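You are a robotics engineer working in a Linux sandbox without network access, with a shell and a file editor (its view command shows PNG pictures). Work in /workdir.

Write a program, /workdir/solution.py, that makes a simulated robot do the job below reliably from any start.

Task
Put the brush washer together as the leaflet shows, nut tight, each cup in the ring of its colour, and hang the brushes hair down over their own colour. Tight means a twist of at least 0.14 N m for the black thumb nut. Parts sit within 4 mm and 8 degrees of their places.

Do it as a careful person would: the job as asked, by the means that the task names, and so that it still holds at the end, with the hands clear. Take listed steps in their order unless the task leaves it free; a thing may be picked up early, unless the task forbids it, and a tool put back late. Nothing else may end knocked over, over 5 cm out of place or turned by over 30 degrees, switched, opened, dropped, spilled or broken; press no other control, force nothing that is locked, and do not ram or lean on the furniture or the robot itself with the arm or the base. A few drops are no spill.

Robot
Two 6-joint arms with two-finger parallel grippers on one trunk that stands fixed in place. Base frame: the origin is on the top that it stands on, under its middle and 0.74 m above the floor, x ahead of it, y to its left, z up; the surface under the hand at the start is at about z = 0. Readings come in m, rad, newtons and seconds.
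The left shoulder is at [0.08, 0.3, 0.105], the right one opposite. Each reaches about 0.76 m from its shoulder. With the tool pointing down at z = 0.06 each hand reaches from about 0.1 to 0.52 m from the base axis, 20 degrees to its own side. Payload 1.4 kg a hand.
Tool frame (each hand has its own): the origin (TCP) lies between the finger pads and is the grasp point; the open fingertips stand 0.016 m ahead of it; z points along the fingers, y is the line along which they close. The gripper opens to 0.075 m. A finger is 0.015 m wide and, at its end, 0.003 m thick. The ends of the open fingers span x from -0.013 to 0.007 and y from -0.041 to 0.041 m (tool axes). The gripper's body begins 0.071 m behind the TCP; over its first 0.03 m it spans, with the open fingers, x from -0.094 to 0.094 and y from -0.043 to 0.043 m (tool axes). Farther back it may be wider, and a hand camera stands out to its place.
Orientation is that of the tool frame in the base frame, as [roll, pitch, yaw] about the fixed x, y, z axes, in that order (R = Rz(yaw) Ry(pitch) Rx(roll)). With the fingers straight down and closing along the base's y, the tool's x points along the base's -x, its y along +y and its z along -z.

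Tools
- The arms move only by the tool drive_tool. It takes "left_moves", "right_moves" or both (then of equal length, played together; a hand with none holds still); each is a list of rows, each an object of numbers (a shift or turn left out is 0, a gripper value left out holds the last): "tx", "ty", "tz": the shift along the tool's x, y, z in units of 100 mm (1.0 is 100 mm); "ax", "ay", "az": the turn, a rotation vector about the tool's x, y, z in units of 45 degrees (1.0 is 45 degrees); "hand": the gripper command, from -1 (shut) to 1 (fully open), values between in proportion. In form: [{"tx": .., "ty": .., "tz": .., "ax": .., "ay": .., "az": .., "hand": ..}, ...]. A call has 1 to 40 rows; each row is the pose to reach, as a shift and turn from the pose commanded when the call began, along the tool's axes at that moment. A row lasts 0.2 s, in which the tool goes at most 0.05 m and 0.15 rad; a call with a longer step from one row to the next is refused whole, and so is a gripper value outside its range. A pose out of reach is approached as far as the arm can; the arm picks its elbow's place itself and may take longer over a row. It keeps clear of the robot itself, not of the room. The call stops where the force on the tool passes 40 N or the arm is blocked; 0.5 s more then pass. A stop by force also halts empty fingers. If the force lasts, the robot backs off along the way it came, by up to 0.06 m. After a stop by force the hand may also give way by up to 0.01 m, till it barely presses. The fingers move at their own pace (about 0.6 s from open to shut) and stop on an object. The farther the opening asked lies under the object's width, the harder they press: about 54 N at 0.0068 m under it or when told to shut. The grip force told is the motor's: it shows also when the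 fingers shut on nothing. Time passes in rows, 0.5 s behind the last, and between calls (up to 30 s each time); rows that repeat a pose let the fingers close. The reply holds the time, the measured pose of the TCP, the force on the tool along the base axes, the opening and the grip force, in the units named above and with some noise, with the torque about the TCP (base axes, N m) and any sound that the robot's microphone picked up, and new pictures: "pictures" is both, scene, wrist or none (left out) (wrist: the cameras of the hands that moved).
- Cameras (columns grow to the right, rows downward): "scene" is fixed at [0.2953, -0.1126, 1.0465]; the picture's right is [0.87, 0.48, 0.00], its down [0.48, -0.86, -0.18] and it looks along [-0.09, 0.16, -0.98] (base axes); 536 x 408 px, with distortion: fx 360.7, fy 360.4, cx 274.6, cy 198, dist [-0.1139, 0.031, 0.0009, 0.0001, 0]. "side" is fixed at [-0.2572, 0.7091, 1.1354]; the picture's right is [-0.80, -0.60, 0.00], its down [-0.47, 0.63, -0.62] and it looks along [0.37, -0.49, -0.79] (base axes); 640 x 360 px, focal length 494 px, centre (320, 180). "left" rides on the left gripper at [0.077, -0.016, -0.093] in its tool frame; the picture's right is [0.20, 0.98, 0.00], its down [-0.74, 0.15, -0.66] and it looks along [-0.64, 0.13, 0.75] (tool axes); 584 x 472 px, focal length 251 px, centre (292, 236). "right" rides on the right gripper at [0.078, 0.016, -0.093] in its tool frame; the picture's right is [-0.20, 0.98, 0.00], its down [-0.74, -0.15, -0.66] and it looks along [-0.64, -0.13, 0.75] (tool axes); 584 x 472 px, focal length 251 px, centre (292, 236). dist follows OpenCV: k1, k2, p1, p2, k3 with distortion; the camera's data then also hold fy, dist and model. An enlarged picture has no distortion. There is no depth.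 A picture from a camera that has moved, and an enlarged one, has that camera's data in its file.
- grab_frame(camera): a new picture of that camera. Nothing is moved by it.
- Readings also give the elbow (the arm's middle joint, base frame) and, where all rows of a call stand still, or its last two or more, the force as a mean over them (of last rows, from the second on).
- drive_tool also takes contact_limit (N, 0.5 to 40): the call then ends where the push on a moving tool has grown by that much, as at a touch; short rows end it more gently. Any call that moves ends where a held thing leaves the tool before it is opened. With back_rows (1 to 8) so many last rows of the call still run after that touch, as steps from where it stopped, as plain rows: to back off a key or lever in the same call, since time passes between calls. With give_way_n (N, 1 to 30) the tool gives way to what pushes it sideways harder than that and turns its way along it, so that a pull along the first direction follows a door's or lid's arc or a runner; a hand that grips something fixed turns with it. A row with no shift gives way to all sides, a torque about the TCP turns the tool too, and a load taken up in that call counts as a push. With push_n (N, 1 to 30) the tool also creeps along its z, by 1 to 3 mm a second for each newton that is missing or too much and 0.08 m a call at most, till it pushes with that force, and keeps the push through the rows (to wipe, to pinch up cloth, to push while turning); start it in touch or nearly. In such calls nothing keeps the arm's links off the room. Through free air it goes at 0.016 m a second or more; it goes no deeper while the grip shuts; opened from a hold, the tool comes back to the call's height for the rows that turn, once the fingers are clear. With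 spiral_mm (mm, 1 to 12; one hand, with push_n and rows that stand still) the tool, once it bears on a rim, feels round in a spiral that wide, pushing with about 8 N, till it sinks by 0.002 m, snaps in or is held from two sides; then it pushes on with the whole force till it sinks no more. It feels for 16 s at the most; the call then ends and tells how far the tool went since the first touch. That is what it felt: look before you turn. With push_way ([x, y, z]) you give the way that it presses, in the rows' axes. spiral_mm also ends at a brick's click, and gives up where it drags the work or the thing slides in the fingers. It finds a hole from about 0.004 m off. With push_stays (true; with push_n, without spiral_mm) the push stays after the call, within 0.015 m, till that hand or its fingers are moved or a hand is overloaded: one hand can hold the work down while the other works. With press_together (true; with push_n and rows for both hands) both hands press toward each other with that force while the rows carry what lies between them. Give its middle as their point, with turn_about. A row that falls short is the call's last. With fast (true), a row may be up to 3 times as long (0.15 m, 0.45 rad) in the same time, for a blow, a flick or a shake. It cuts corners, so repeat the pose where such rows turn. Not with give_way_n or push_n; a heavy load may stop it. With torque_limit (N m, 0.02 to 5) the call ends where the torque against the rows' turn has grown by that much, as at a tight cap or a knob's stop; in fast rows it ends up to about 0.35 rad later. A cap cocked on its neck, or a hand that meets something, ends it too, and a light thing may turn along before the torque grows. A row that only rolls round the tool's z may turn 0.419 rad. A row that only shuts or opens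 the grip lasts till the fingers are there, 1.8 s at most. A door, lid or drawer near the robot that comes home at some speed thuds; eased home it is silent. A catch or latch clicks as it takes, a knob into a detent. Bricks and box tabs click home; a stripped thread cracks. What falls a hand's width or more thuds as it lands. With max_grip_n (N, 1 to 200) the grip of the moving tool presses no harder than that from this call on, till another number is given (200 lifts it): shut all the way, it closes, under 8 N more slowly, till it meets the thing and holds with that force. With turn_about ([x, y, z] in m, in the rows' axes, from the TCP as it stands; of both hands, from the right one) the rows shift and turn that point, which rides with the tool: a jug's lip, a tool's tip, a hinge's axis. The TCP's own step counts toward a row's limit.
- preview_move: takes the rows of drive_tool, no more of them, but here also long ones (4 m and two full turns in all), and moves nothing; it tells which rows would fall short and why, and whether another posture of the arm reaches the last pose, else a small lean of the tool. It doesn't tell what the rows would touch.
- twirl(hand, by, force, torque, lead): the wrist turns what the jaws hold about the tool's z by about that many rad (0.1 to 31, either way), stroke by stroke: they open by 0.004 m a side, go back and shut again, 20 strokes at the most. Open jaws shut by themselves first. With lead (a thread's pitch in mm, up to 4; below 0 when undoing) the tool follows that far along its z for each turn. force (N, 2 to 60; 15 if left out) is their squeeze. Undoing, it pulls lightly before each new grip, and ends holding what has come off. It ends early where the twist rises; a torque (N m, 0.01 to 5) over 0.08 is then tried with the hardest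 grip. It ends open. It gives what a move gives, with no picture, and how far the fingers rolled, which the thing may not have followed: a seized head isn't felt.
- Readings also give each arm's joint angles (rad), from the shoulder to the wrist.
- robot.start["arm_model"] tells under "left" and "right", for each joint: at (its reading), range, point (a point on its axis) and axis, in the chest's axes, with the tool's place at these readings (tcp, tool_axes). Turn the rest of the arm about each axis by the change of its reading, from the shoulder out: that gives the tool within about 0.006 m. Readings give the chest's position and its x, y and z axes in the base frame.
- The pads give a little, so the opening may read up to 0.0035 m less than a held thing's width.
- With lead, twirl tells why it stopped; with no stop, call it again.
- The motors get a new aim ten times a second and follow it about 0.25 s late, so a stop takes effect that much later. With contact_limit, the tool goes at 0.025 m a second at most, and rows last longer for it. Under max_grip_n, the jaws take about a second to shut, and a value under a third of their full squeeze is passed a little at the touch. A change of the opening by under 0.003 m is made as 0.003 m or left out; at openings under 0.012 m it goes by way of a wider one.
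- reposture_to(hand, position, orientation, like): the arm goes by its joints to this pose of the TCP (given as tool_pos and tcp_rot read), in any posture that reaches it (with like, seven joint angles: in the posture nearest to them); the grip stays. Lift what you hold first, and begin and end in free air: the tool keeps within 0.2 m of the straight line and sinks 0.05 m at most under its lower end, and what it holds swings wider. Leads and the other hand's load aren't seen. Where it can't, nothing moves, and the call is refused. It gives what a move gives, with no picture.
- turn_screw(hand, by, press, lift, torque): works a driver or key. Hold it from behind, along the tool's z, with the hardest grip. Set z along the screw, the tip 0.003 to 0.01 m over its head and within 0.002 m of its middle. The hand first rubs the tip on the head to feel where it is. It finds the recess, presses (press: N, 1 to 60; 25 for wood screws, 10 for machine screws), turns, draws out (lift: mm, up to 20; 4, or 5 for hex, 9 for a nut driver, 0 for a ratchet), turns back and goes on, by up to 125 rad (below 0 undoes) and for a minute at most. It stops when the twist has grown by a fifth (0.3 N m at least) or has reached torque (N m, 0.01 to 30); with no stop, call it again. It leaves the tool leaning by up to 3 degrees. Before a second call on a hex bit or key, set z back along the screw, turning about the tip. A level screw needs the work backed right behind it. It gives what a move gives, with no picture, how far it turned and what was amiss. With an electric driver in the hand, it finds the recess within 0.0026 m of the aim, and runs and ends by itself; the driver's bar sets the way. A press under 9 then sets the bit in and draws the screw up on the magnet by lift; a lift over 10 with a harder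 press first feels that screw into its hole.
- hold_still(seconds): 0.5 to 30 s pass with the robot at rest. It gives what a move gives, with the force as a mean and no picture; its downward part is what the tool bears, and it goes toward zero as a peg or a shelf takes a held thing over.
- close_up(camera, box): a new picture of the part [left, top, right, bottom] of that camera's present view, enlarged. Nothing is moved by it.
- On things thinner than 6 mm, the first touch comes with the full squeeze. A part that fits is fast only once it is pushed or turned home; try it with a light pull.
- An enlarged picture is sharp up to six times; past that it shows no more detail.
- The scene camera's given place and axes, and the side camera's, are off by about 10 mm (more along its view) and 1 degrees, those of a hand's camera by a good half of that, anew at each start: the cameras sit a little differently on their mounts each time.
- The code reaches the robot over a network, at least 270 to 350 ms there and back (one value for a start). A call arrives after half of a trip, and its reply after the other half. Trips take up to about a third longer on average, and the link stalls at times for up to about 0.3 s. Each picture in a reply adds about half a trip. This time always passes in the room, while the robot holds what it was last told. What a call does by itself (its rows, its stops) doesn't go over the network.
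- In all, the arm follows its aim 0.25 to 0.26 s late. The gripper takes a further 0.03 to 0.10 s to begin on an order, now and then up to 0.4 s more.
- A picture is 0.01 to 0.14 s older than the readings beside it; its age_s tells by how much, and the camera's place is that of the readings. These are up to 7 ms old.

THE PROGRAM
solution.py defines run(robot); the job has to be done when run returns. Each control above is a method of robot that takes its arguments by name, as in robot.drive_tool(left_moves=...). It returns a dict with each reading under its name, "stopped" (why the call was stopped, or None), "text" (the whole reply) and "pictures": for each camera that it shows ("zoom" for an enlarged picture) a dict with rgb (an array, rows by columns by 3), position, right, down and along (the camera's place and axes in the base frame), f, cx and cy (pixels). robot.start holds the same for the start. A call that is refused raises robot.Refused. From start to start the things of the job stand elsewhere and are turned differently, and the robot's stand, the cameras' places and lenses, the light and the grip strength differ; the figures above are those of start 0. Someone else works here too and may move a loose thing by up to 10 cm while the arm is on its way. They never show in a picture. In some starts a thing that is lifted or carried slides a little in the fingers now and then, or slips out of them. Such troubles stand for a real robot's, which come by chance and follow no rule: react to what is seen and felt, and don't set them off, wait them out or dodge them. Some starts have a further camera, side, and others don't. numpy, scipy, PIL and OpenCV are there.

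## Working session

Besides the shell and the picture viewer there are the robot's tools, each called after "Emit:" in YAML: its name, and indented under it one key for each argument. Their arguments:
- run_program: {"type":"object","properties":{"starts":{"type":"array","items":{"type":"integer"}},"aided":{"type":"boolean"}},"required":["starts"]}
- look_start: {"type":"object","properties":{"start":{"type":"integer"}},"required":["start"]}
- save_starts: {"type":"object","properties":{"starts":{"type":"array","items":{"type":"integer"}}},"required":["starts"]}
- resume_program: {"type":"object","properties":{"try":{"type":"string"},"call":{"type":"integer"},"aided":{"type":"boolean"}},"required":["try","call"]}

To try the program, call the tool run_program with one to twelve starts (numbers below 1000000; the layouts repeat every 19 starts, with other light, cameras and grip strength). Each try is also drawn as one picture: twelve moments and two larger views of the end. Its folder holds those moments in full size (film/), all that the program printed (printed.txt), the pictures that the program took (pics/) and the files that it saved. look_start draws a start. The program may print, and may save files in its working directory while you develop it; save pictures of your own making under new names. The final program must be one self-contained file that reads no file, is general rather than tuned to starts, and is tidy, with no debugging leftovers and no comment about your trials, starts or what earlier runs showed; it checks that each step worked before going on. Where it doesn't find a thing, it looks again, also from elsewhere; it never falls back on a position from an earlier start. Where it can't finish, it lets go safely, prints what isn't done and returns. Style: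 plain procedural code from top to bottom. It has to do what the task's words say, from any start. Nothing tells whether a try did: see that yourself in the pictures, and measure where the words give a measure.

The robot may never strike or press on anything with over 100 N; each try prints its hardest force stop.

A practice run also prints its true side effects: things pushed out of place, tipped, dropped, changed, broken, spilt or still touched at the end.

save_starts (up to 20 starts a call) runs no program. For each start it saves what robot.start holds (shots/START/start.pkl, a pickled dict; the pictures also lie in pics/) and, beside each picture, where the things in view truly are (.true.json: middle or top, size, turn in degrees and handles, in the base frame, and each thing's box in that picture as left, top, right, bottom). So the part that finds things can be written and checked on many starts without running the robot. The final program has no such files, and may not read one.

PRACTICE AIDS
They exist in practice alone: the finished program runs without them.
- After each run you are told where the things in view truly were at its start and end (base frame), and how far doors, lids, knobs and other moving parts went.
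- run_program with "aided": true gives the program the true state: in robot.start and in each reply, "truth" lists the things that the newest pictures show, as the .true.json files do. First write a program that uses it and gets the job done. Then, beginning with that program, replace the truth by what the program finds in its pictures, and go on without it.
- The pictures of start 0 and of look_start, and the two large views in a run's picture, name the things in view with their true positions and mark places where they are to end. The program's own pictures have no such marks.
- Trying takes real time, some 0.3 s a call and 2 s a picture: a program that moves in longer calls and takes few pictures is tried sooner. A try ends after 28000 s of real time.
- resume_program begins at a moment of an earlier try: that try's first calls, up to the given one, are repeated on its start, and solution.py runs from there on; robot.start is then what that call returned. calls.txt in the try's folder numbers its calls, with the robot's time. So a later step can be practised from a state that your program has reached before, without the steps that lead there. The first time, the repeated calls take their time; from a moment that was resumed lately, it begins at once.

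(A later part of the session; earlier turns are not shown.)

```bash
cd /workdir; cat src/6_job.py
```

```text
# ---------------------------------------------------------------- looking round

def rest(hand):
    """Take the arm out of the way; the other goes first if it bars the way."""
    arm = ARMS[hand]
    if np.abs(arm["q"] - RESTS[hand]).max() > 0.1:
        if arm["watches"] and room_between_arms(hand, np.linspace(arm["q"], RESTS[hand], 30)).min() < 0:
            arm["watches"] = False
            rest(other_hand(hand))
        travel(hand, RESTS[hand])


def work_with(hand):
    """Make room for this hand."""
    rest(other_hand(hand))


def survey():
    """Find all things with the scene camera, whose height is taken from the size of the base."""
    for hand in HANDS:
        rest(hand)
    for thing in THINGS.values():
        thing["pose"] = None
    CELL["rack"] = []
    view = scene_view()
    base = search_table(view, "base", unknown_height=True)
    if base is not None:
        view["pose"] = CELL["scene"] = along_sight(view, view["pose"], base[:3, 3], 0.0)
    THINGS["leaflet"]["pose"] = find_leaflet(view)
    find_missing(view)


def find_missing(view):
    """Look in a view of the whole table for the things that have not been found yet."""
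    for kind in ("base", "cup", "grid", "hanger", "brush", "post", "nut"):
        for name, thing in THINGS.items():
            if thing["kind"] == kind and thing["pose"] is None:
                thing["pose"] = search_table(view, name)
        if kind == "brush":
            note_rack()
    note_area()
    dev_survey(view)  #DEV


def tie_frames(hand):
    """Make the scene camera agree with the left arm on where the base is, and the right arm with both."""
    rest(hand)
    base = THINGS["base"]["pose"]
    seen = search_table(scene_view(base[:3, 3]), "base")
    if seen is None or length((base - seen)[:2, 3]) > 0.05 or abs(gap(seen, base)[5]) > 8 * DEG:
        return
    dev_note("align", gap(seen, base) / ([MM] * 3 + [DEG] * 3))  #DEV
    if hand == "left":
        change = level(base) @ np.linalg.inv(level(seen))
        CELL["scene"] = change @ CELL["scene"]
        CELL["rack"] = [(change @ at, *shape) for at, *shape in CELL["rack"]]
        for name, thing in THINGS.items():
            if name != "base" and thing["pose"] is not None:
                thing["pose"] = change @ thing["pose"]
    else:
        arm, change = ARMS[hand], level(seen) @ np.linalg.inv(level(base))
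        arm["origin"] = carry(change, arm["origin"])
        arm["offsets"][0] += heading(change[:3, 0])
        note_pose("base", change @ base)


def looks_round(near):
    """Pictures of the free hands' cameras, of one part of the table after another."""
    spots = grid_of([0.17, 0.32, 0.47], [-0.25, -0.05, 0.15, 0.33, 0.5], [0.0])
    for spot in [near * [1, 1, 0], *spots[length(spots - near).argsort()]]:
        for hand in sorted(HANDS, key=lambda hand: length(spot - SHOULDERS[hand])):
            postures = [] if ARMS[hand]["holds"] else viewpoints(hand, spot, 1, (0.22, 0.35))
            if postures:
                work_with(hand)
                travel(hand, postures[0], WIDEST)
                yield hand_view(hand)
                break


def looks_from_above(near):
    """Pictures of the scene camera with the arms out of the way: of the part round a point, then of all."""
    for hand in HANDS:
        rest(hand)
    yield scene_view(near)
    yield scene_view()


def find(name):
    """Look for a thing that is not where it was; from close by first, if the view from above has misled."""
    thing = THINGS[name]
    last = thing["pose"] if thing["pose"] is not None else thing["last"]
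    near = np.array([0.3, 0.2, 0.0]) if last is None else last[:3, 3] * [1, 1, 0]
    for looks in (looks_from_above, looks_round)[::-1 if len(thing["failed"]) % 3 == 2 else 1]:
        for view in looks(near):
            pose = search_table(view, name)
            thing["fell"] = name != "base" and last is not None
            if pose is not None:
                note_pose(name, pose)
                thing["lost"] = False
                dev_seen(name, pose, pose)  #DEV
                return
    thing["misled"] = []
    raise Trouble(f"the {name} is nowhere to be seen")


def look_at(hand, name):
    """Take the thing's pose from the hand's camera. Returns how far it is from where it was thought to be."""
    thing = THINGS[name]
    kind, before = thing["kind"], thing["pose"]
    margin = grid_of([-0.02, 0.02], [-0.02, 0.02], [0.0])[:, None]
    pose = search_near(framed_view(hand, np.vstack(body_of(kind, before) + margin), 2), name)
    if pose is None:
        thing["lost"] = True
        thing["misled"].append(core_of(kind, before))
        raise Trouble(f"the {name} is not where it was")
    if kind in ("cup", "grid", "nut", "brush"):  # the same all round
        pose = pose @ frame(spin(2, -gap(before, pose)[5]))
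    note_pose(name, pose)
    dev_seen(name, before, pose)  #DEV
    return length(core_of(kind, pose) - core_of(kind, before)) + 0.06 * length(gap(before, pose)[3:])


def grip_pivot(hand):
    """Frame at the grip, in the tool's: z along the held thing, y across the fingers."""
    arm = ARMS[hand]
    axis, origin = arm["grip"][:3, 2], arm["grip"][:3, 3]
    across = np.cross([0, 1, 0], axis) / length(np.cross([0, 1, 0], axis))
    pads = np.array([0, 0, 0.008])
    return frame(np.array([across, np.cross(axis, across), axis]).T, origin + axis * (axis @ (pads - origin)))


def look_in_hand(hand, views, spread):
    """Take from the pictures how the held thing sits in the fingers.

    spread: by how many mm it may be off at the grip: along the fingers, across them and along its axis.
    """
    arm, tool = ARMS[hand], tool_pose(hand)
    thing = THINGS[arm["holds"]]
    sights, solids = [(view, thing) for view in views], known_solids([arm["holds"]])
    if thing["kind"] == "post" and arm["width"] < 0.016:  # it has rolled onto two flats
        arm["grip"] = arm["grip"] @ frame(spin(2, (heading(arm["grip"][1, :3]) % (60 * DEG)) - 30 * DEG))
    pivot, held = tool @ grip_pivot(hand), tool @ arm["grip"]
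    steps, across = np.arange(-0.012, 0.0121, 0.0015), np.arange(-4, 5) * 0.0015 if spread[1] > 2 else [0.0]
    spread = [*spread, 0.7 * spread[1] ** 0.5, 3, GRIPS[thing["kind"]]["twist"]]
    pose, share = fit(sights, held, spread, pivot, solids, reach=4)
    if share < 0.75:
        turns = [spin(1, turn * DEG) for turn in range(-24, 25, 3)]
        turns += [spin(2, turn * DEG) for turn in range(-56, 57, 4) if thing["kind"] == "hanger"]
        shifts = grid_of(steps, across, steps) @ pivot[:3, :3].T
        trials = [(pivot @ frame(turn) @ np.linalg.inv(pivot) @ held, shifts) for turn in turns]
        for start in [start for view in views for start in scan(view, thing, trials, 0.0015, keep=2)]:
            other = fit(sights, start, spread, pivot, solids)
            if other[1] > share + 0.1:
                pose, share = other
    dev_held(hand, views, pose, share, gap(pivot, pose @ np.linalg.inv(held) @ pivot))  #DEV
    if share > 0.4:
        arm["grip"] = np.linalg.inv(tool) @ pose


# ---------------------------------------------------------------- taking and setting down

def check_hold(hand):
    """Raise if the thing has left the fingers."""
    arm = ARMS[hand]
    name = arm["holds"]
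    if name and arm["squeeze"] < 3:
        take_readings(CELL["robot"].hold_still(seconds=1.0))
    if name and arm["width"] < 0.55 * GRIPS[THINGS[name]["kind"]]["width"] * MM:
        THINGS[name].update(last=tool_pose(hand) @ arm["grip"], lost=True, fell=True)
        arm["holds"] = None
        dev_note("SLIP", name, THINGS[name]["last"][:3, 3] / MM)  #DEV
        raise Trouble(f"the {name} has slipped out of the fingers")


def pick(hand, name, grip):
    arm, thing = ARMS[hand], THINGS[name]
    sizes = GRIPS[thing["kind"]]
    work_with(hand)
    tool = thing["pose"] @ np.linalg.inv(grip)
    thing["failed"].append((hand, tool))
    worth, opening = approach_ratings(hand, name, tool[None], False)
    if worth <= 0:
        opening = approach_ratings(hand, name, tool[None], True)[1]
    travel(hand, joints_for(hand, raised(tool, HOVER)), opening)
    off = look_at(hand, name)
    if 0.01 < off <= 0.02:
        slide(hand, raised(thing["pose"] @ np.linalg.inv(grip), HOVER))
        off = look_at(hand, name)
    if off > 0.02:
        thing["failed"].pop()
        thing["fell"] = True
        raise Trouble(f"the {name} has been moved")
    tool = thing["pose"] @ np.linalg.inv(grip)
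    slide(hand, raised(tool, 0.7 * HOVER))
    settle(hand, tool, (2, 2, 2.5))
    if tool_pose(hand)[2, 3] > tool[2, 3] + 0.005:
        slide(hand, raised(tool, HOVER))
        raise Trouble(f"the fingers met something on their way down to the {name}")
    width = set_fingers(hand, 0, sizes["force"])
    dev_note("gripped", name, hand, width / MM, gap(tool, tool_pose(hand)) / ([MM] * 3 + [DEG] * 3), "tilt/lean", np.arcsin(tool[2, :2]) / DEG)  #DEV
    if not -4.5 < width / MM - sizes["width"] < 2:
        set_fingers(hand, opening)
        slide(hand, raised(tool, HOVER))
        thing["fell"] = True
        raise Trouble(f"the fingers have not got the {name}")
    arm.update(holds=name, grip=np.linalg.inv(tool_pose(hand)) @ thing["pose"])
    pivot = grip_pivot(hand)  # the pads centre the thing and set it square
    square = frame(pivot[:3, :3] @ spin(0, np.arcsin(pivot[1, 2])), pivot[:3, 3] * [1, 0, 1])
    arm["grip"] = square @ np.linalg.inv(pivot) @ arm["grip"]
    thing.update(pose=None, fell=False, seated=False, failed=[], misled=[], jams=0)
    free = shifted(tool, 0.012 * UP)
    follow(hand, [*straight_line(hand, tool_pose(hand), free), *straight_line(hand, free, raised(tool, HOVER), 0.012)])
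    check_hold(hand)
    look_in_hand(hand, [framed_view(hand, body_of(thing["kind"], tool_pose(hand) @ arm["grip"]))], (2, 0.4, 2))


def let_go(hand):
    """Open the fingers a little and draw them clear of the thing."""
    arm = ARMS[hand]
    thing = THINGS[arm["holds"]]
    thing["pose"], arm["holds"] = tool_pose(hand) @ arm["grip"], None
    set_fingers(hand, min(WIDEST, (GRIPS[thing["kind"]]["width"] + 11) * MM))
    draw_clear(hand)


def lay_down(hand, name):
    """Set the held thing on the table, to take it anew."""
    work_with(hand)
    tool, pose = relay_spot(hand, name, seat_of(name))
    travel(hand, joints_for(hand, shifted(tool, HOVER * UP)))
    slide(hand, shifted(tool, 0.012 * UP))
    stays_over = lower_to(hand, shifted(tool, -0.002 * UP))
    dev_note("laid", name, gap(tool, tool_pose(hand)) / ([MM] * 3 + [DEG] * 3))  #DEV
    if stays_over > 0.012:
        slide(hand, shifted(tool, HOVER * UP))
        CELL["felt"].append(tube(0, 30, 0, 30, frame(p=pose[:3, 3] * [1, 1, 0])))
        raise Trouble("something lies on the spot")
    let_go(hand)
    THINGS[name].update(pose=pose, fell=True)
    look_at(hand, name)


def lower_and_let_go(hand, name):
    """Set the held thing on whatever is right under it."""
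    tool = tool_pose(hand)
    height = lowest_point(THINGS[name]["kind"], tool @ ARMS[hand]["grip"])
    path = straight_line(hand, tool, shifted(tool, -height * UP))
    follow(hand, [ARMS[hand]["q"], *path[joint_room(path) > 0]], contact_limit=8)
    let_go(hand)


def seat_of(name):
    thing = THINGS[name]
    return THINGS[thing["host"]]["pose"] @ thing["seat"]


def place_watcher(hand, name, home, views):
    """Bring the other hand's camera to where it sees the held thing and its seat, from a side that the views lack."""
    arm, watcher, kind = ARMS[hand], other_hand(hand), THINGS[name]["kind"]
    entry, base = carry(seat_of(name), GRIPS[kind]["depth"] * MM * UP), THINGS["base"]["pose"]
    spots = np.vstack([carry(tool_pose(hand) @ arm["grip"], np.array(BULK[kind])[:12, :3] * MM), [entry] * 4])
    edge = carry(base, circle(85, 12, "any", 12)[:, :3] * MM)
    balls = robot_balls(hand, arm["q"], hand_balls(hand, arm["width"]))
    solids = known_solids([name, THINGS[name]["host"]])
    postures = view_postures(watcher, (entry + base[:3, 3]) / 2, (0.26, 0.52), (0, 75), [joints_for(hand, home)])
    scores, ways = np.zeros(len(postures)), np.zeros((len(postures), 3))
    for k, q in enumerate(postures):
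        tool = tool_pose(watcher, q)
        lens = dict(CELL["lenses"][watcher], pose=tool @ ARMS[watcher]["mount"])
        eye, fingers = lens["pose"][:3, 3], placed_balls(tool, hand_balls(watcher, WIDEST - 0.01, camera=False))
        seen = [in_picture(lens, project(lens, points)) & ~hidden(points, eye, in_the_way, np.r_[balls, fingers])
                for points, in_the_way in ((spots, solids), (edge, []))]
        ways[k] = unit(eye - entry)
        scores[k] = (seen[0].mean() * seen[1].mean() * np.clip(0.4 + 1.5 * ways[k, 2], 0, 1)
                     * (1 - 0.08 * length(q - ARMS[watcher]["q"])))
    if views:
        scores *= np.abs(np.sin(heading(ways) - heading(views[-1]["pose"][:3, 3] - entry)))
    else:
        scores *= (scores * np.abs(np.sin(heading(ways)[:, None] - heading(ways)))).max(1, initial=0) ** 0.5
    dev_note("watcher", len(postures), scores.max(initial=0))  #DEV
    if scores.max(initial=0) > 0.1:
        travel(watcher, postures[scores.argmax()], WIDEST)
        ARMS[watcher]["watches"] = True


def watcher_view(hand, points):
    """A picture of the watching hand's camera, whose place is taken from the washer in it; None if that fails."""
    watcher, base = other_hand(hand), THINGS["base"]
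    if not ARMS[watcher]["watches"]:
        return None
    view = framed_view(watcher, np.vstack([points, carry(base["pose"], circle(80, 12, "any", 8)[:, :3] * MM)]))
    seen = search_near(view, "base", loose=True)
    if seen is None:
        return None
    dev_note("watched", DEV["best"][2], gap(base["pose"], seen) / ([MM] * 3 + [DEG] * 3))  #DEV
    return dict(view, pose=base["pose"] @ np.linalg.inv(seen) @ view["pose"])


def own_view(hand, point):
    """A picture of the working hand's camera, from which the washer's pose is taken; None if it is not in it."""
    view = hand_view(hand, point, 1.15)
    seen = search_near(view, "base")
    if seen is None or length(gap(THINGS["base"]["pose"], seen)[3:]) > 5 * DEG:
        return None
    dev_seen("base", THINGS["base"]["pose"], seen)  #DEV
    note_pose("base", seen)
    return view


def sight_seat(hand, name, home):
    """Look at the washer and the held thing together, from two sides if possible."""
    arm, thing, tool = ARMS[hand], THINGS[name], tool_pose(hand)
    thing["pose"] = tool @ arm["grip"]
    try:
        middle = (seat_of(name)[:3, 3] + THINGS["base"]["pose"][:3, 3] + 2 * tool[:3, 3]) / 4
        own = None if thing["kind"] == "brush" else own_view(hand, middle)  # over a brush the fingers hide the washer
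        views = [own] if own else []
        for count in range(3):
            if len(views) < 2 and (count or not ARMS[other_hand(hand)]["watches"]):
                place_watcher(hand, name, home, views)
            if len(views) < 2:
                views += filter(None, [watcher_view(hand, body_of(thing["kind"], thing["pose"]))])
        if not views:
            THINGS["base"]["lost"] = True
            raise Trouble("the washer is not where it was")
        grip_point = (tool @ grip_pivot(hand))[:3, 3]
        close = [framed_view(hand, body_of(thing["kind"], thing["pose"]))] if own else []
        look_in_hand(hand, views + close, (2, 1, 2) if own else (5, 5, 4))
        thing["pose"] = tool @ arm["grip"]
        if thing["host"] != "base":
            refit_part(thing["host"], views)
        if not own:  # what seems a shift in the fingers is one between arm and washer
            shift = (grip_point - (tool @ grip_pivot(hand))[:3, 3]) * [1, 1, 0]
            arm["grip"] = np.linalg.inv(tool) @ shifted(thing["pose"], shift)
            note_pose("base", shifted(THINGS["base"]["pose"], shift))
    finally:
        thing["pose"] = None


def refit_part(name, views):
    """Take from the views how a seated part stands within its play."""
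    part = THINGS[name]
    fits = [fit([(view, part) for view in views], part["pose"] @ frame(spin(2, turn * DEG)),
                [1.5, 1.5, 1, 0.5, 0.5, 3], solids=known_solids([name]), reach=4)
            for turn in ((0, -5, 5, -10) if part["kind"] == "hanger" else [0])]
    pose, share = max(fits, key=lambda item: item[1])
    dev_checked(views, name, pose, share, np.r_[(pose - part["pose"])[:3, 3], gap(part["pose"], pose)[5]])  #DEV
    if share > 0.5:
        part["pose"] = pose


def bring_over_seat(hand, name):
    """Hold the thing just over its seat. Returns the tool's pose with the thing home."""
    arm, depth = ARMS[hand], GRIPS[THINGS[name]["kind"]]["depth"] * MM
    tool = best_seat_pose(hand, name, seat_of(name), arm["grip"])[1]
    turn = np.linalg.inv(seat_of(name)) @ tool @ arm["grip"]
    work_with(hand)
    travel(hand, joints_for(hand, within_reach(hand, shifted(tool, (depth + 0.02) * UP))))
    for allowed in (1, 1, 1.4, 2, 3):
        sight_seat(hand, name, tool)
        check_hold(hand)
        tool = level(seat_of(name), seat_of(name)[2, 3]) @ turn @ np.linalg.inv(arm["grip"])
        above = shifted(tool, (depth + 0.005) * UP)
        off = gap(tool_pose(hand) @ arm["grip"], above @ arm["grip"])
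        dev_note("over", name, off / ([MM] * 3 + [DEG] * 3))  #DEV
        if length(off[:2]) > 0.02 or length(off[3:]) > 12 * DEG:
            raise Trouble(f"the {name} is far from its seat")
        if (room_between_arms(hand, joints_for(hand, np.array([above, tool]))) < 0.04).any():
            travel(other_hand(hand), RESTS[other_hand(hand)])
        if length(off[:2]) < 0.002 * allowed and abs(off[2]) < 0.005 * allowed and length(off[3:]) < 2.5 * DEG * allowed:
            return tool
        settle(hand, within_reach(hand, above), (1.2, 1.2, 2.5))
    raise Trouble(f"the {name} does not come to rest over its seat")


def insert(hand, name):
    """Lower the held thing into its seat, trying round about where it does not go in, and let go of it."""
    kind = THINGS[name]["kind"]
    depth = GRIPS[kind]["depth"] * MM
    aim = tool = bring_over_seat(hand, name)
    seat = (tool @ ARMS[hand]["grip"])[:3, 3]
    tries = [(spin(2, 2.4 * k)[:, 0] * 0.7 * (k + 1.5) ** 0.5 * MM, (k % 3 - 1) * 2.5 * DEG * (GRIPS[kind]["turns"] < 10))
             for k in range(14)]
    for stage, height in enumerate((*np.arange(depth - 0.01, 0.004, -0.015), -0.003)):
        while lower_to(hand, shifted(aim, height * UP)) > 0.0058:
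            lifted = (tool_pose(hand)[2, 3] - tool[2, 3] + 0.004) * UP
            dev_note("blocked", name, height / MM, (tool_pose(hand) - tool)[:3, 3] / MM, np.array(DEV["reply"][hand + "_ft_force"]))  #DEV
            if not tries or kind == "grid" and 0.012 < lifted[2] < depth - 0.002:  # halfway in, it must be askew
                slide(hand, within_reach(hand, shifted(tool, (depth + 0.015) * UP)))
                raise Trouble(f"the {name} does not go into its seat")
            above, (aside, turn) = shifted(aim, lifted), tries.pop(0)
            aim = shifted(turned_about(tool, seat, turn), aside)
            follow(hand, [*straight_line(hand, tool_pose(hand), above, 0.003), joints_for(hand, shifted(aim, lifted))])
        if kind == "brush" and stage == 1:
            aside = true_hanger(name)
            aim, tool = shifted(aim, aside), shifted(tool, aside)
            slide(hand, shifted(aim, height * UP), 0.003)
    dev_note("lowered", name, (tool_pose(hand) - tool)[:3, 3] / MM, np.array(DEV["reply"][hand + "_ft_force"]))  #DEV
    let_go(hand)
    check_seated(hand, name)


def true_hanger(brush):
    """The hanger has play on its post. Returns the shift of a brush in its hole that turns it square over the cups."""
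    hanger, before = THINGS["hanger"], seat_of(brush)
    twist = gap(hanger["pose"], THINGS["base"]["pose"])[5]
    dev_note("twist", twist / DEG)  #DEV
    hanger["pose"] = hanger["pose"] @ frame(spin(2, twist))
    return (seat_of(brush) - before)[:3, 3] * [1, 1, 0]


def lower_to(hand, goal):
    """Go down to the goal. Returns by how much the tool stays over it."""
    slide(hand, goal, 0.004)
    check_hold(hand)
    return tool_pose(hand)[2, 3] - goal[2, 3]


def is_seated(name, views):
    """Whether the views show the thing in its seat; a brush hangs with more play, and one good view of it will do."""
    thing, seat = THINGS[name], seat_of(name)
    trials, steps = [(views, seat, 0.45)], np.arange(-4, 5) * 0.002
    if thing["kind"] == "brush":
        trials += [([view], start, 0.65) for view in views
                   for start in scan(view, thing, [(seat, grid_of(steps, steps, [0.0]))], 0.002, keep=1)]
    for some, start, enough in trials:
        pose, share = fit([(view, thing) for view in some], start, [2] * 5 + [3 * (GRIPS[thing["kind"]]["turns"] < 10)],
                          solids=known_solids([name]), reach=4)
        off = np.r_[pose[:3, 3] - start[:3, 3], np.arccos(min(1, pose[2, 2]))]
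        dev_checked(some, name, pose, share, off)  #DEV
        if share > enough and length(off[:3]) < 0.004 and off[3] < 7 * DEG:
            return True
    return False


def check_seated(hand, name):
    """See that the thing is in its seat: from where the hands are, and if in doubt from other sides too."""
    thing = THINGS[name]
    thing.update(pose=seat_of(name), seated=False)
    middle = core_of(thing["kind"], thing["pose"])
    views = [own_view(hand, middle), watcher_view(hand, body_of(thing["kind"], thing["pose"]))]
    seated = is_seated(name, [view for view in views if view])
    if not seated:
        work_with(hand)
        for q in viewpoints(hand, middle / [1, 1, 2], 3, (0.22, 0.32)):
            if not seated:
                travel(hand, q, WIDEST)
                thing["pose"] = seat_of(name)
                seated = is_seated(name, [view for view in [own_view(hand, middle)] if view])
    thing.update(pose=seat_of(name), seated=seated, lost=not seated, fell=not seated)
    if not seated:
        raise Trouble(f"the {name} is not in its seat")


def fit_in(name):
    """Take a thing to its seat, or to a spot from which it can be taken there."""
    thing, hand = THINGS[name], holder_of(name)
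    if name == "nut":
        thing["seat"] = NUT_SET
    if hand is None:
        if thing["lost"] or thing["pose"] is None:
            find(name)
        worth, hand, grip = best_grasp(name, thing["pose"], seat_of(name))
        if worth < DETOUR:
            by_way_of_table = best_grasp(name, thing["pose"], None)
            if DETOUR * by_way_of_table[0] > worth:
                _, hand, grip = by_way_of_table
        if hand is None:
            thing["lost"] = True
            raise Trouble(f"no hand can take the {name}")
        pick(hand, name, grip)
    dev_mark("holding " + name)  #DEV
    if thing["jams"] < 3 and best_seat_pose(hand, name, seat_of(name), ARMS[hand]["grip"])[0] > 0:
        thing["jams"] += 1
        insert(hand, name)
    else:
        lay_down(hand, name)


def holder_of(name):
    return next((hand for hand in HANDS if ARMS[hand]["holds"] == name), None)


def turn_nut(hand, stroke):
    """Grip the nut, turn it through the stroke and go back. Returns the turn, and whether the twist ended it."""
    arm, sizes = ARMS[hand], GRIPS["nut"]
    path = joints_for(hand, stroke)
    gripped = abs(set_fingers(hand, 0, sizes["force"]) / MM - sizes["width"]) < 4
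    stop = gripped and follow(hand, path[1:], torque_limit=NUT_TWIST)
    reached = length(path - arm["q"]).argmin()
    dev_note("stroke", reached, len(path), stop, np.array(DEV["reply"][hand + "_moment"]) * 10, np.array(DEV["reply"][hand + "_ft_force"]), (tool_pose(hand) - stroke[reached])[:3, 3] / MM)  #DEV
    set_fingers(hand, sizes["open"] * MM)
    if not gripped:
        slide(hand, within_reach(hand, shifted(stroke[0], 0.04 * UP)))
        check_seated(hand, "nut")
        raise Trouble("the fingers have not got the nut")
    if stop:
        renew_aim(hand)
    follow(hand, [*path[reached:0:-2], path[0]], fast=True)
    return abs(gap(stroke[0], stroke[reached])[5]), bool(stop) and "torque" in stop


def tighten(name):
    """Run the nut down its thread until it twice resists the full twist from the start of a stroke."""
    nut = THINGS[name]
    hand, stroke = best_stroke(THINGS["hanger"]["pose"] @ NUT_HOME)
    work_with(hand)
    planned = seat_of(name)
    ARMS[hand]["grip"] = np.linalg.inv(stroke[0]) @ planned
    travel(hand, joints_for(hand, within_reach(hand, shifted(stroke[0], 0.04 * UP))), GRIPS["nut"]["open"] * MM)
    if look_at(hand, "base") > 0.02:
        raise Trouble("the washer has been moved")
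    stroke = shifted(stroke, (seat_of(name) - planned)[:3, 3])
    settle(hand, stroke[0], (1.5, 1.5, 2.5))
    firm = turned = 0
    while firm < 2 and turned < 60:
        turn, twisted = turn_nut(hand, stroke)
        firm, turned = (firm + 1) * (twisted and turn < 0.4), turned + max(turn, 0.5)
        nut["seat"] = frame(p=np.maximum(nut["seat"][:3, 3] - NUT_PITCH * turn / (2 * np.pi) * UP, NUT_HOME[:3, 3]))
    dev_note("turned", turned)  #DEV
    slide(hand, within_reach(hand, shifted(stroke[0], 0.04 * UP)))
    if firm < 2:
        raise Trouble("the nut does not get tight")
    nut["seat"] = NUT_HOME
    check_seated(hand, name)
    CELL["tight"] = True


# ---------------------------------------------------------------- the job

def start_up(robot):
    cv2.setNumThreads(1)
    pictures = robot.start["pictures"]
    CELL.update(robot=robot, rng=np.random.default_rng(0), rack=[], felt=[], area=np.zeros((1, 3)), tight=False,
                scene=camera_pose(pictures["scene"]),
                lenses={camera: lens_of(picture) for camera, picture in pictures.items()})
    for hand in HANDS:
        ARMS[hand] = dict(offsets=np.zeros(6), origin=SHOULDERS[hand], holds=None, grip=None, watches=False)
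    take_readings(robot.start)
    for hand in HANDS:
        mount = np.linalg.inv(tool_pose(hand)) @ camera_pose(pictures[hand])
        ARMS[hand].update(told_mount=mount, mount=mount)
        forget_aim(hand)

    def add(name, kind, colour=None, host=None, seat=None):
        THINGS[name] = dict(kind=kind, colour=colour, host=host, seat=seat, pose=None, last=None,
                            lost=False, fell=False, seated=False, failed=[], misled=[], jams=0)

    add("leaflet", "leaflet")
    add("base", "base")
    for k, colour in enumerate(COLOURS):
        add(f"{colour} cup", "cup", colour, "base", around(k, 52) @ frame(p=[0, 0, 0.012]))
    for k, colour in enumerate(COLOURS):
        add(f"grid for the {colour} cup", "grid", None, "base", around(k, 52) @ frame(p=[0, 0, 0.016]))
    add("post", "post", None, "base", frame(p=[0, 0, 0.012]))
    add("hanger", "hanger", None, "post", frame(p=[0, 0, 0.094]))
    add("nut", "nut", None, "hanger", NUT_SET)
    for k, colour in enumerate(COLOURS):
        for which, side in zip(("first", "second"), (-1, 1) if k < 2 else (1, -1)):
            add(f"{which} {colour} brush", "brush", colour, "hanger", around(k, 52) @ frame(p=[0, side * 0.015, -0.0615]))


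def calibrate(hand):
    work_with(hand)
    if THINGS["base"]["pose"] is None or THINGS["base"]["lost"]:
        find("base")
    THINGS["base"]["lost"] = True
    calibrate_camera(hand)
    calibrate_arm(hand)
    THINGS["base"]["lost"] = False


def prepare():
    survey()
    for hand in HANDS:
        if not any(attempt(f"calibrate the {hand} arm", calibrate, hand) for _ in range(4)):
            raise Trouble(f"the {hand} arm is not calibrated")
        if any(thing["host"] and thing["pose"] is None for thing in THINGS.values()):
            find_missing(scene_view())  # the resting arm may have covered them
        tie_frames(hand)
```

```bash
cd /workdir; cat src/4c_find.py src/7_run.py
```

```text
# ---------------------------------------------------------------- finding things

# core: height of the thing's middle on its axis; stances: slopes of that axis, in degrees from the
# vertical, at which it rests on the table, the usual one first; leaning: slopes at which it may lean on
# other things; headings: the turns to try; marks, shade, by: spots on it and how they stand out from
# the table; beside: darker spots next to it.
LOOKS = {
    "base": dict(core=12, stances=[0], headings=np.arange(0, 360, 10),
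                 marks=[[-76, 0, 12], [38, 66, 12], [38, -66, 12], [-55, 0, 12]], shade="white", by=0.1),
    "cup": dict(core=22, stances=[0, 90, 180], headings=[0], marks=[[0, 0, 45]], shade="white", by=0.0),
    "grid": dict(core=7, stances=[0, 109], headings=[0], marks=[[0, 0, 7]], shade="dark", by=0.08),
    "nut": dict(core=11, stances=[0, 46, 90, 180], leaning=[22, 68, 112, 135, 158], headings=[0],
                marks=[[0, 0, 13]], shade="dark", by=0.08),
    "hanger": dict(core=20, stances=[0], headings=np.arange(0, 120, 6),
                   marks=[[52, 0, 10], [-26, 45, 10], [-26, -45, 10]], shade="white", by=0.12),
    "post": dict(core=55, stances=[90], headings=np.arange(0, 360, 4),
                 marks=[[0, -8, 55], [0, -8, 10], [0, -8, 88]], shade="white", by=0.05,
                 beside=[[15, 0, 55], [-15, 0, 55], [0, 0, -7], [0, 0, 122], [15, 0, 10], [-15, 0, 10]]),
    "brush": dict(core=90, stances=[90], leaning=[70, 80, 100, 110], headings=np.arange(0, 360, 5),
                  marks=[[0, 0, 60], [0, 0, 86], [0, 0, 53], [0, 0, 67]], shade=None, by=0.2),
}
RACK = 0.022  # height of a brush's axis in the rack
SPINE = np.outer(np.arange(0, 171, 5) * MM, UP)  # points on a brush's axis
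GOOD_FITS = {"base": 0.5, "cup": 0.55, "grid": 0.62, "nut": 0.7, "hanger": 0.6, "post": 0.45, "brush": 0.62}


def core_of(kind, pose):
    return pose[..., :3, 3] + LOOKS[kind]["core"] * MM * pose[..., :3, 2]


def onto_table(kind, poses):
    """The shifts that set the thing on the table, with its middle over the origin."""
    return -core_of(kind, poses) * [1, 1, 0] - lowest_point(kind, poses)[..., None] * UP


def resting_poses(kind, stance):
    """The thing at rest over the origin, turned every way."""
    headings = LOOKS[kind]["headings"]
    if stance % 180 and len(headings) == 1:
        headings = np.arange(0, 360, 12)
    poses = frame(spin(2, np.multiply(headings, DEG)) @ spin(1, stance * DEG) @ spin(2, -90 * DEG))
    return shifted(poses, onto_table(kind, poses))


def slopes_to_try(thing):
    look = LOOKS[thing["kind"]]
    return look["stances"] + look.get("leaning", []) if thing["fell"] else look["stances"][:1]


def stance_of(kind, pose):
    return min(LOOKS[kind]["stances"], key=lambda stance: abs(stance * DEG - np.arccos(pose[2, 2].clip(-1, 1))))


def is_lying(pose):
    return abs(pose[2, 2]) < 0.95


def turned_about(pose, point, angle):
    """The pose turned about the vertical through a point."""
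    return frame(spin(2, angle), point) @ frame(p=-point) @ pose


def colours_at(view, points):
    pixels = project(view, points)
    column, row = pixels.clip(0, view["size"] - 1).astype(int).T
    return np.log(view["image"][row, column] + 30)


def has_its_colour(view, thing, pose):
    """Whether a cup or a brush's handle is of the right colour, or the post's shaft evenly grey."""
    kind = thing["kind"]
    if kind not in ("cup", "brush", "post"):
        return True
    if kind != "cup":
        spots = np.outer(np.arange(52, 160, 3) if kind == "brush" else np.arange(10, 90, 3), UP)
    elif (view["pose"][:3, 3] - pose[:3, 3]) @ pose[:3, 2] > 0.055:
        spots = circle(26, 45, "any", 40)[:, :3]
    else:
        spots = circle(12, 12, "any", 20)[:, :3]
    spots = carry(pose, spots * MM)
    spots = spots[in_picture(view, project(view, spots)) & ~hidden(spots, view["pose"][:3, 3], [], view["balls"])]
    if len(spots) < 5:
        return False
    colours = colours_at(view, spots)
    hues = colours @ np.array([SHADES[colour] for colour in COLOURS]).T
    if kind == "post":
        dev_post(np.percentile(np.abs(hues).max(1), 75), np.percentile(length(np.diff(colours, axis=0)), 75))  #DEV
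        return np.percentile(np.abs(hues).max(1), 75) < 0.3 and np.percentile(length(np.diff(colours, axis=0)), 75) < 0.2
    if kind == "brush":
        sideways = 0.01 * unit(np.cross(pose[:3, 2], view["pose"][:3, 3] - pose[:3, 3]))
        if min(np.median(length(colours - colours_at(view, spots + side * sideways))) for side in (-1, 1)) < 0.15:
            return False
    own = COLOURS.index(thing["colour"])
    return np.median(hues[:, own] - np.delete(hues, own, 1).max(1)) > (0 if len(hues) > 20 and kind == "cup" else 0.2)


def faces_like_the_nut(view, pose):
    """Whether the nut's flat side, if this pose turns it to the eye, shows as an even grey."""
    if (view["pose"][:3, 3] - pose[:3, 3]) @ pose[:3, 2] < 0.04:
        return True
    rings = [colours_at(view, carry(pose, circle(radius, 16, "any", 24)[:, :3] * MM)) for radius in (5.5, 7, 8.5, 10)]
    return np.percentile(np.ptp(np.mean(rings, 2), axis=0), 75) < 0.11


def ends_like_the_post(view, pose):
    """Whether a lying bar ends where the post does, with the table showing on both sides of the stud."""
    flat = frame(spin(2, heading(pose[:3, 2])), pose[:3, 3])

    def stands_out(along, across):
        spots = grid_of(along, across, [0.0]) * MM
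        aside = np.where(spots[:, 1:2] < 0, -1, 1) * [0, 0.022, 0] + spots * [1, 0, 1]
        return np.median(length(colours_at(view, carry(flat, spots)) - colours_at(view, carry(flat, aside))))

    body = stands_out(np.arange(10, 90, 5), [-5, -1, 1, 5])
    ends = max(stands_out([118, 121, 124, 127], [-6.5, 6.5]), stands_out([-13, -11, -9], [-5, -1, 1, 5]))
    return ends < 0.75 * body


def is_taken(name, pose, eye):
    """Whether another thing of its kind is known to be at this pose or, seen from the eye, along a part of it."""
    kind = THINGS[name]["kind"]
    others = [thing["pose"] for other, thing in THINGS.items()
              if other != name and thing["kind"] == kind and thing["pose"] is not None]

    def overlap(other):
        own, its = unit(carry(pose, SPINE) - eye), carry(other, SPINE) - eye
        return (length(np.cross(own[:, None], its)).min(1) < 0.007).sum()

    return any(length(core_of(kind, other) - core_of(kind, pose)) < 0.02 or kind == "brush" and overlap(other) > 6
               for other in others)


def search(view, name, trials, grain, spread, guess=None):
    """The thing in this view, going by trial poses and a guess: (share of its outline, pose or None)."""
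    thing = THINGS[name]
    kind = thing["kind"]

    def possible(pose):
        eye = view["pose"][:3, 3]
        from_above = abs(unit(eye - pose[:3, 3]) @ pose[:3, 2]) < 0.5 and guess is None
        misleading = sum(length((place - core_of(kind, pose))[:2]) < 0.015 for place in thing["misled"]) > 1
        return not (misleading or is_taken(name, pose, eye) or kind == "post" and from_above and not ends_like_the_post(view, pose))

    def starts():
        yield from [] if guess is None else [guess]
        nearby = grid_of(np.arange(-6, 7), np.arange(-6, 7), [0]) * grain * 0.6
        twins = sum(other["kind"] == kind for other in THINGS.values())
        for pose in scan(view, thing, trials, grain, 3 + twins, possible):
            yield scan(view, thing, [(pose, nearby)], grain, 1)[0]

    best = (GOOD_FITS[kind] if guess is None else 0.52, None)
    for start in starts():
        pivot = frame(p=core_of(kind, start))
        pose, share = fit([(view, thing)], start, spread, pivot, solids_round(name), reach=1.5 * grain / MM)
        dev_candidate(view, name, pose, share)  #DEV
        if kind == "nut" and thing["fell"] and not faces_like_the_nut(view, pose):
            continue
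        if share > best[0] and possible(pose) and has_its_colour(view, thing, pose):
            best = (share + 0.08 * (start is guess), pose)
        if best[0] > 0.85:
            break
    return best if best[1] is not None else (0, None)


def table_spots(step):
    """Points on the table within reach of the arms."""
    spots = grid_of(np.arange(0.02, 0.69, step), np.arange(-0.45, 0.65, step), [0.0])
    if THINGS["leaflet"]["pose"] is not None:
        x, y, _ = carry(np.linalg.inv(THINGS["leaflet"]["pose"]), spots).T
        spots = spots[(x < 0) | (y > 0.2)]
    return spots[np.minimum(*[length(spots - SHOULDERS[hand]) for hand in HANDS]) < 0.7]


def likely_poses(view, thing, stance, spots):
    """Trials for the thing in this stance, at those of the spots where the picture has its colours."""
    kind, look = thing["kind"], LOOKS[thing["kind"]]
    if kind == "cup" and stance:
        look = dict(marks=[[0, 0, 12]], shade=None, by=0.1)
    shade = SHADES[look["shade"] or thing["colour"]]
    table = np.median(colours_at(view, spots), 0)
    turns, trials = resting_poses(kind, stance), []
    if kind == "brush" and not thing["fell"]:
        turns = shifted(turns, (RACK - turns[0, 2, 3]) * UP)
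    if kind in ("post", "brush"):
        middle = colours_at(view, spots + carry(turns[0], np.array(look["marks"][0]) * MM)) - table
        grey = np.abs(middle @ np.array([SHADES["red"], SHADES["yellow"]]).T - 0.08).max(1) < 0.16
        spots = spots[(middle @ shade > look["by"]) & (grey | bool(thing["colour"]))]
    for turn in turns:
        likely, marks = spots, carry(turn, np.array(look["marks"]) * MM)
        for mark in marks:
            likely = likely[(colours_at(view, likely + mark) - table) @ shade > look["by"]]
        for spot in look.get("beside", []):
            step = colours_at(view, likely + marks[0]) - colours_at(view, likely + carry(turn, np.array(spot) * MM))
            likely = likely[step @ shade > 0.1]
        trials.append((turn, likely))
    return trials


def search_table(view, name, unknown_height=False):
    """Look for the thing wherever the view shows the table; if it fell, in all stances and on other things too."""
    thing = THINGS[name]
    kind, spots = thing["kind"], table_spots(0.003)
    spots = spots[in_picture(view, project(view, spots))]
    for solid in [] if thing["fell"] else solids_round(name):
        for height in [RACK + 0.004] if kind == "brush" else [0.004, 0.022]:
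            spots = spots[distance_to(solid, spots + height * UP) > 0.003]
    if not len(spots):
        return None
    found = []
    for slope in slopes_to_try(thing):
        height = 30 if unknown_height else 10 if thing["fell"] else 3 if slope else 0
        lean = 4 if thing["fell"] and "leaning" in LOOKS[kind] else 0.3
        oriented = slope % 180 > 0 or len(LOOKS[kind]["headings"]) > 1
        found.append(search(view, name, likely_poses(view, thing, slope, spots), 0.003, [6, 6, height, lean, lean, 6 * oriented]))
    pose = max(found, key=lambda item: item[0])[1]
    if pose is not None and (thing["fell"] or kind == "brush" and CELL["rack"]):
        return come_to_rest(view, name, pose)
    return pose


def come_to_rest(view, name, pose):
    """The pose moved along the line of sight until the thing lies on the table, or on what is under it."""
    kind = THINGS[name]["kind"]
    core = core_of(kind, pose)
    if kind == "brush" and lies_in_rack(along_sight(view, pose, core, RACK)):
        return along_sight(view, pose, core, RACK)
    poses = np.array([along_sight(view, pose, core, core[2] - lowest_point(kind, pose) + rise)
                      for rise in np.arange(0, 0.15, 0.002)])
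    return poses[np.argmax(room_of(name, poses) > -0.004)]


def along_sight(view, pose, point, height):
    """The pose moved along the line of sight until this point of it is at that height."""
    sight = point - view["pose"][:3, 3]
    return shifted(pose, sight * (height - point[2]) / sight[2])


def search_near(view, name, loose=False):
    """Look for the thing where it should be. loose: the camera's place is known only roughly."""
    thing = THINGS[name]
    kind, pose = thing["kind"], thing["pose"]
    oriented = is_lying(pose) or len(LOOKS[kind]["headings"]) > 1
    steps = np.arange(-0.02, 0.0201, 0.002)
    shifts = grid_of(steps, steps, [-0.008, 0.0, 0.008])
    trials = [(turned_about(pose, core_of(kind, pose), turn * DEG), shifts) for turn in ([0, -4, 4] if oriented else [0])]
    lean = 5 if thing["fell"] else 1 if loose or is_lying(pose) else 0.3
    found = [search(view, name, trials, 0.002, [6, 6, 5, lean, lean, 5 * oriented], pose)]
    for slope in slopes_to_try(thing) if thing["fell"] else []:
        turns = resting_poses(kind, slope)
        trials = [(shifted(turn, core_of(kind, pose) - core_of(kind, turn)), shifts) for turn in turns
                  if kind not in ("brush", "post") or turn[:2, 2] @ pose[:2, 2] > 0.8]
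        found.append(search(view, name, trials, 0.002, [6, 6, 5, lean, lean, 8]))
    return max(found, key=lambda item: item[0])[1]


def find_leaflet(view):
    shifts = grid_of(np.arange(0.4, 0.68, 0.007), np.arange(-0.2, 0.3, 0.007), [0.0])
    trials = [(frame(spin(2, turn * DEG)), shifts) for turn in range(-12, 13, 3)]
    fits = [fit([(view, THINGS["leaflet"])], start, [8, 8, 3, 1, 3, 3], reach=10)
            for start in scan(view, THINGS["leaflet"], trials, 0.008)]
    pose, share = max(fits, key=lambda item: item[1])
    dev_candidate(view, "leaflet", pose, share)  #DEV
    return pose if share > 0.4 else None


def note_pose(name, pose):
    """Remember where a thing is; what is seated on the base goes along with it."""
    if name == "base" and THINGS[name]["pose"] is not None:
        change = pose @ np.linalg.inv(THINGS[name]["pose"])
        for thing in THINGS.values():
            if thing["seated"]:
                thing["pose"] = change @ thing["pose"]
    THINGS[name]["pose"] = pose


def level(pose, height=0.0):
    return frame(spin(2, heading(pose[:3, 0])), [*pose[:2, 3], height])


def note_area():
    found = [body_of(thing["kind"], thing["pose"])[:, :2] for name, thing in THINGS.items()
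             if thing["pose"] is not None and name != "leaflet"]
    if found:
        CELL["area"] = ConvexHull(np.vstack(found)).equations


def lies_in_rack(pose):
    """Whether a brush at this pose is in one row with those that were found in the rack."""
    middle = pose[:3, 3] + 0.085 * pose[:3, 2]
    return any(at[:3, 0] @ pose[:3, 2] > 0.995 and (np.abs((middle - at[:3, 3]) @ at[:3, :2]) < [0.012, 0.11]).all()
               for at, *_ in CELL["rack"][::3])


def note_rack():
    """The rack is known from the brushes that lie in it."""
    brushes = [thing["pose"] for thing in THINGS.values() if thing["kind"] == "brush" and thing["pose"] is not None]
    tips = [frame(spin(2, heading(pose[:3, 2])), pose[:3, 3] * [1, 1, 0]) for pose in brushes]
    CELL["rack"] = [block(half, 16, 0, top, tip @ frame(p=[x * MM, 0, 0]))
                    for tip in tips for x, half, top in ((85, 40, 5), (57, 4, 22), (114, 4, 22))]


def steps_left():
    """What is still to do, in the leaflet's order: (what in words, function, thing)."""
    steps = []
    for name, thing in THINGS.items():
        if thing["host"] and not thing["seated"]:
            steps.append((f"fit in the {name}", fit_in, name))
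        if name == "nut" and not CELL["tight"]:
            steps.append(("tighten the nut", tighten, name))
    return steps


def attempt(words, step, *arguments):
    """Do a step, and say so if it does not work. Returns whether it did."""
    try:
        step(*arguments)
        return True
    except (Trouble, ValueError, IndexError) as trouble:
        print(f"Trying to {words}: {trouble}.")
        dev_trouble(arguments[-1] if arguments else "", trouble)  #DEV
        return False


def take_step(step, name):
    for hand in HANDS:
        if ARMS[hand]["watches"]:
            rest(hand)
    if THINGS["base"]["lost"]:
        find("base")
    step(name)


def assemble():
    """Work at the first step that is left until none is, or until one has been tried too often."""
    tried = []
    while steps_left() and tried.count(steps_left()[0]) < 20:
        words, step, name = steps_left()[0]
        tried.append((words, step, name))
        dev_mark(words)  #DEV
        attempt(words, take_step, step, name)


def clear_hands():
    """Put down what is still held, and take the arms out of the way."""
    for hand in HANDS:
        for step in (lay_down, lay_down, lower_and_let_go):
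            if ARMS[hand]["holds"]:
                attempt("put down what is held", step, hand, ARMS[hand]["holds"])
    for hand in HANDS * 2:
        attempt(f"rest the {hand} arm", rest, hand)


def run(robot):
    start_up(robot)
    if any(attempt("get to know the table", prepare) for _ in range(3)):
        assemble()
    clear_hands()
    print("Not done: " + ", ".join(words for words, *_ in steps_left()) if steps_left() else "All done.")
```

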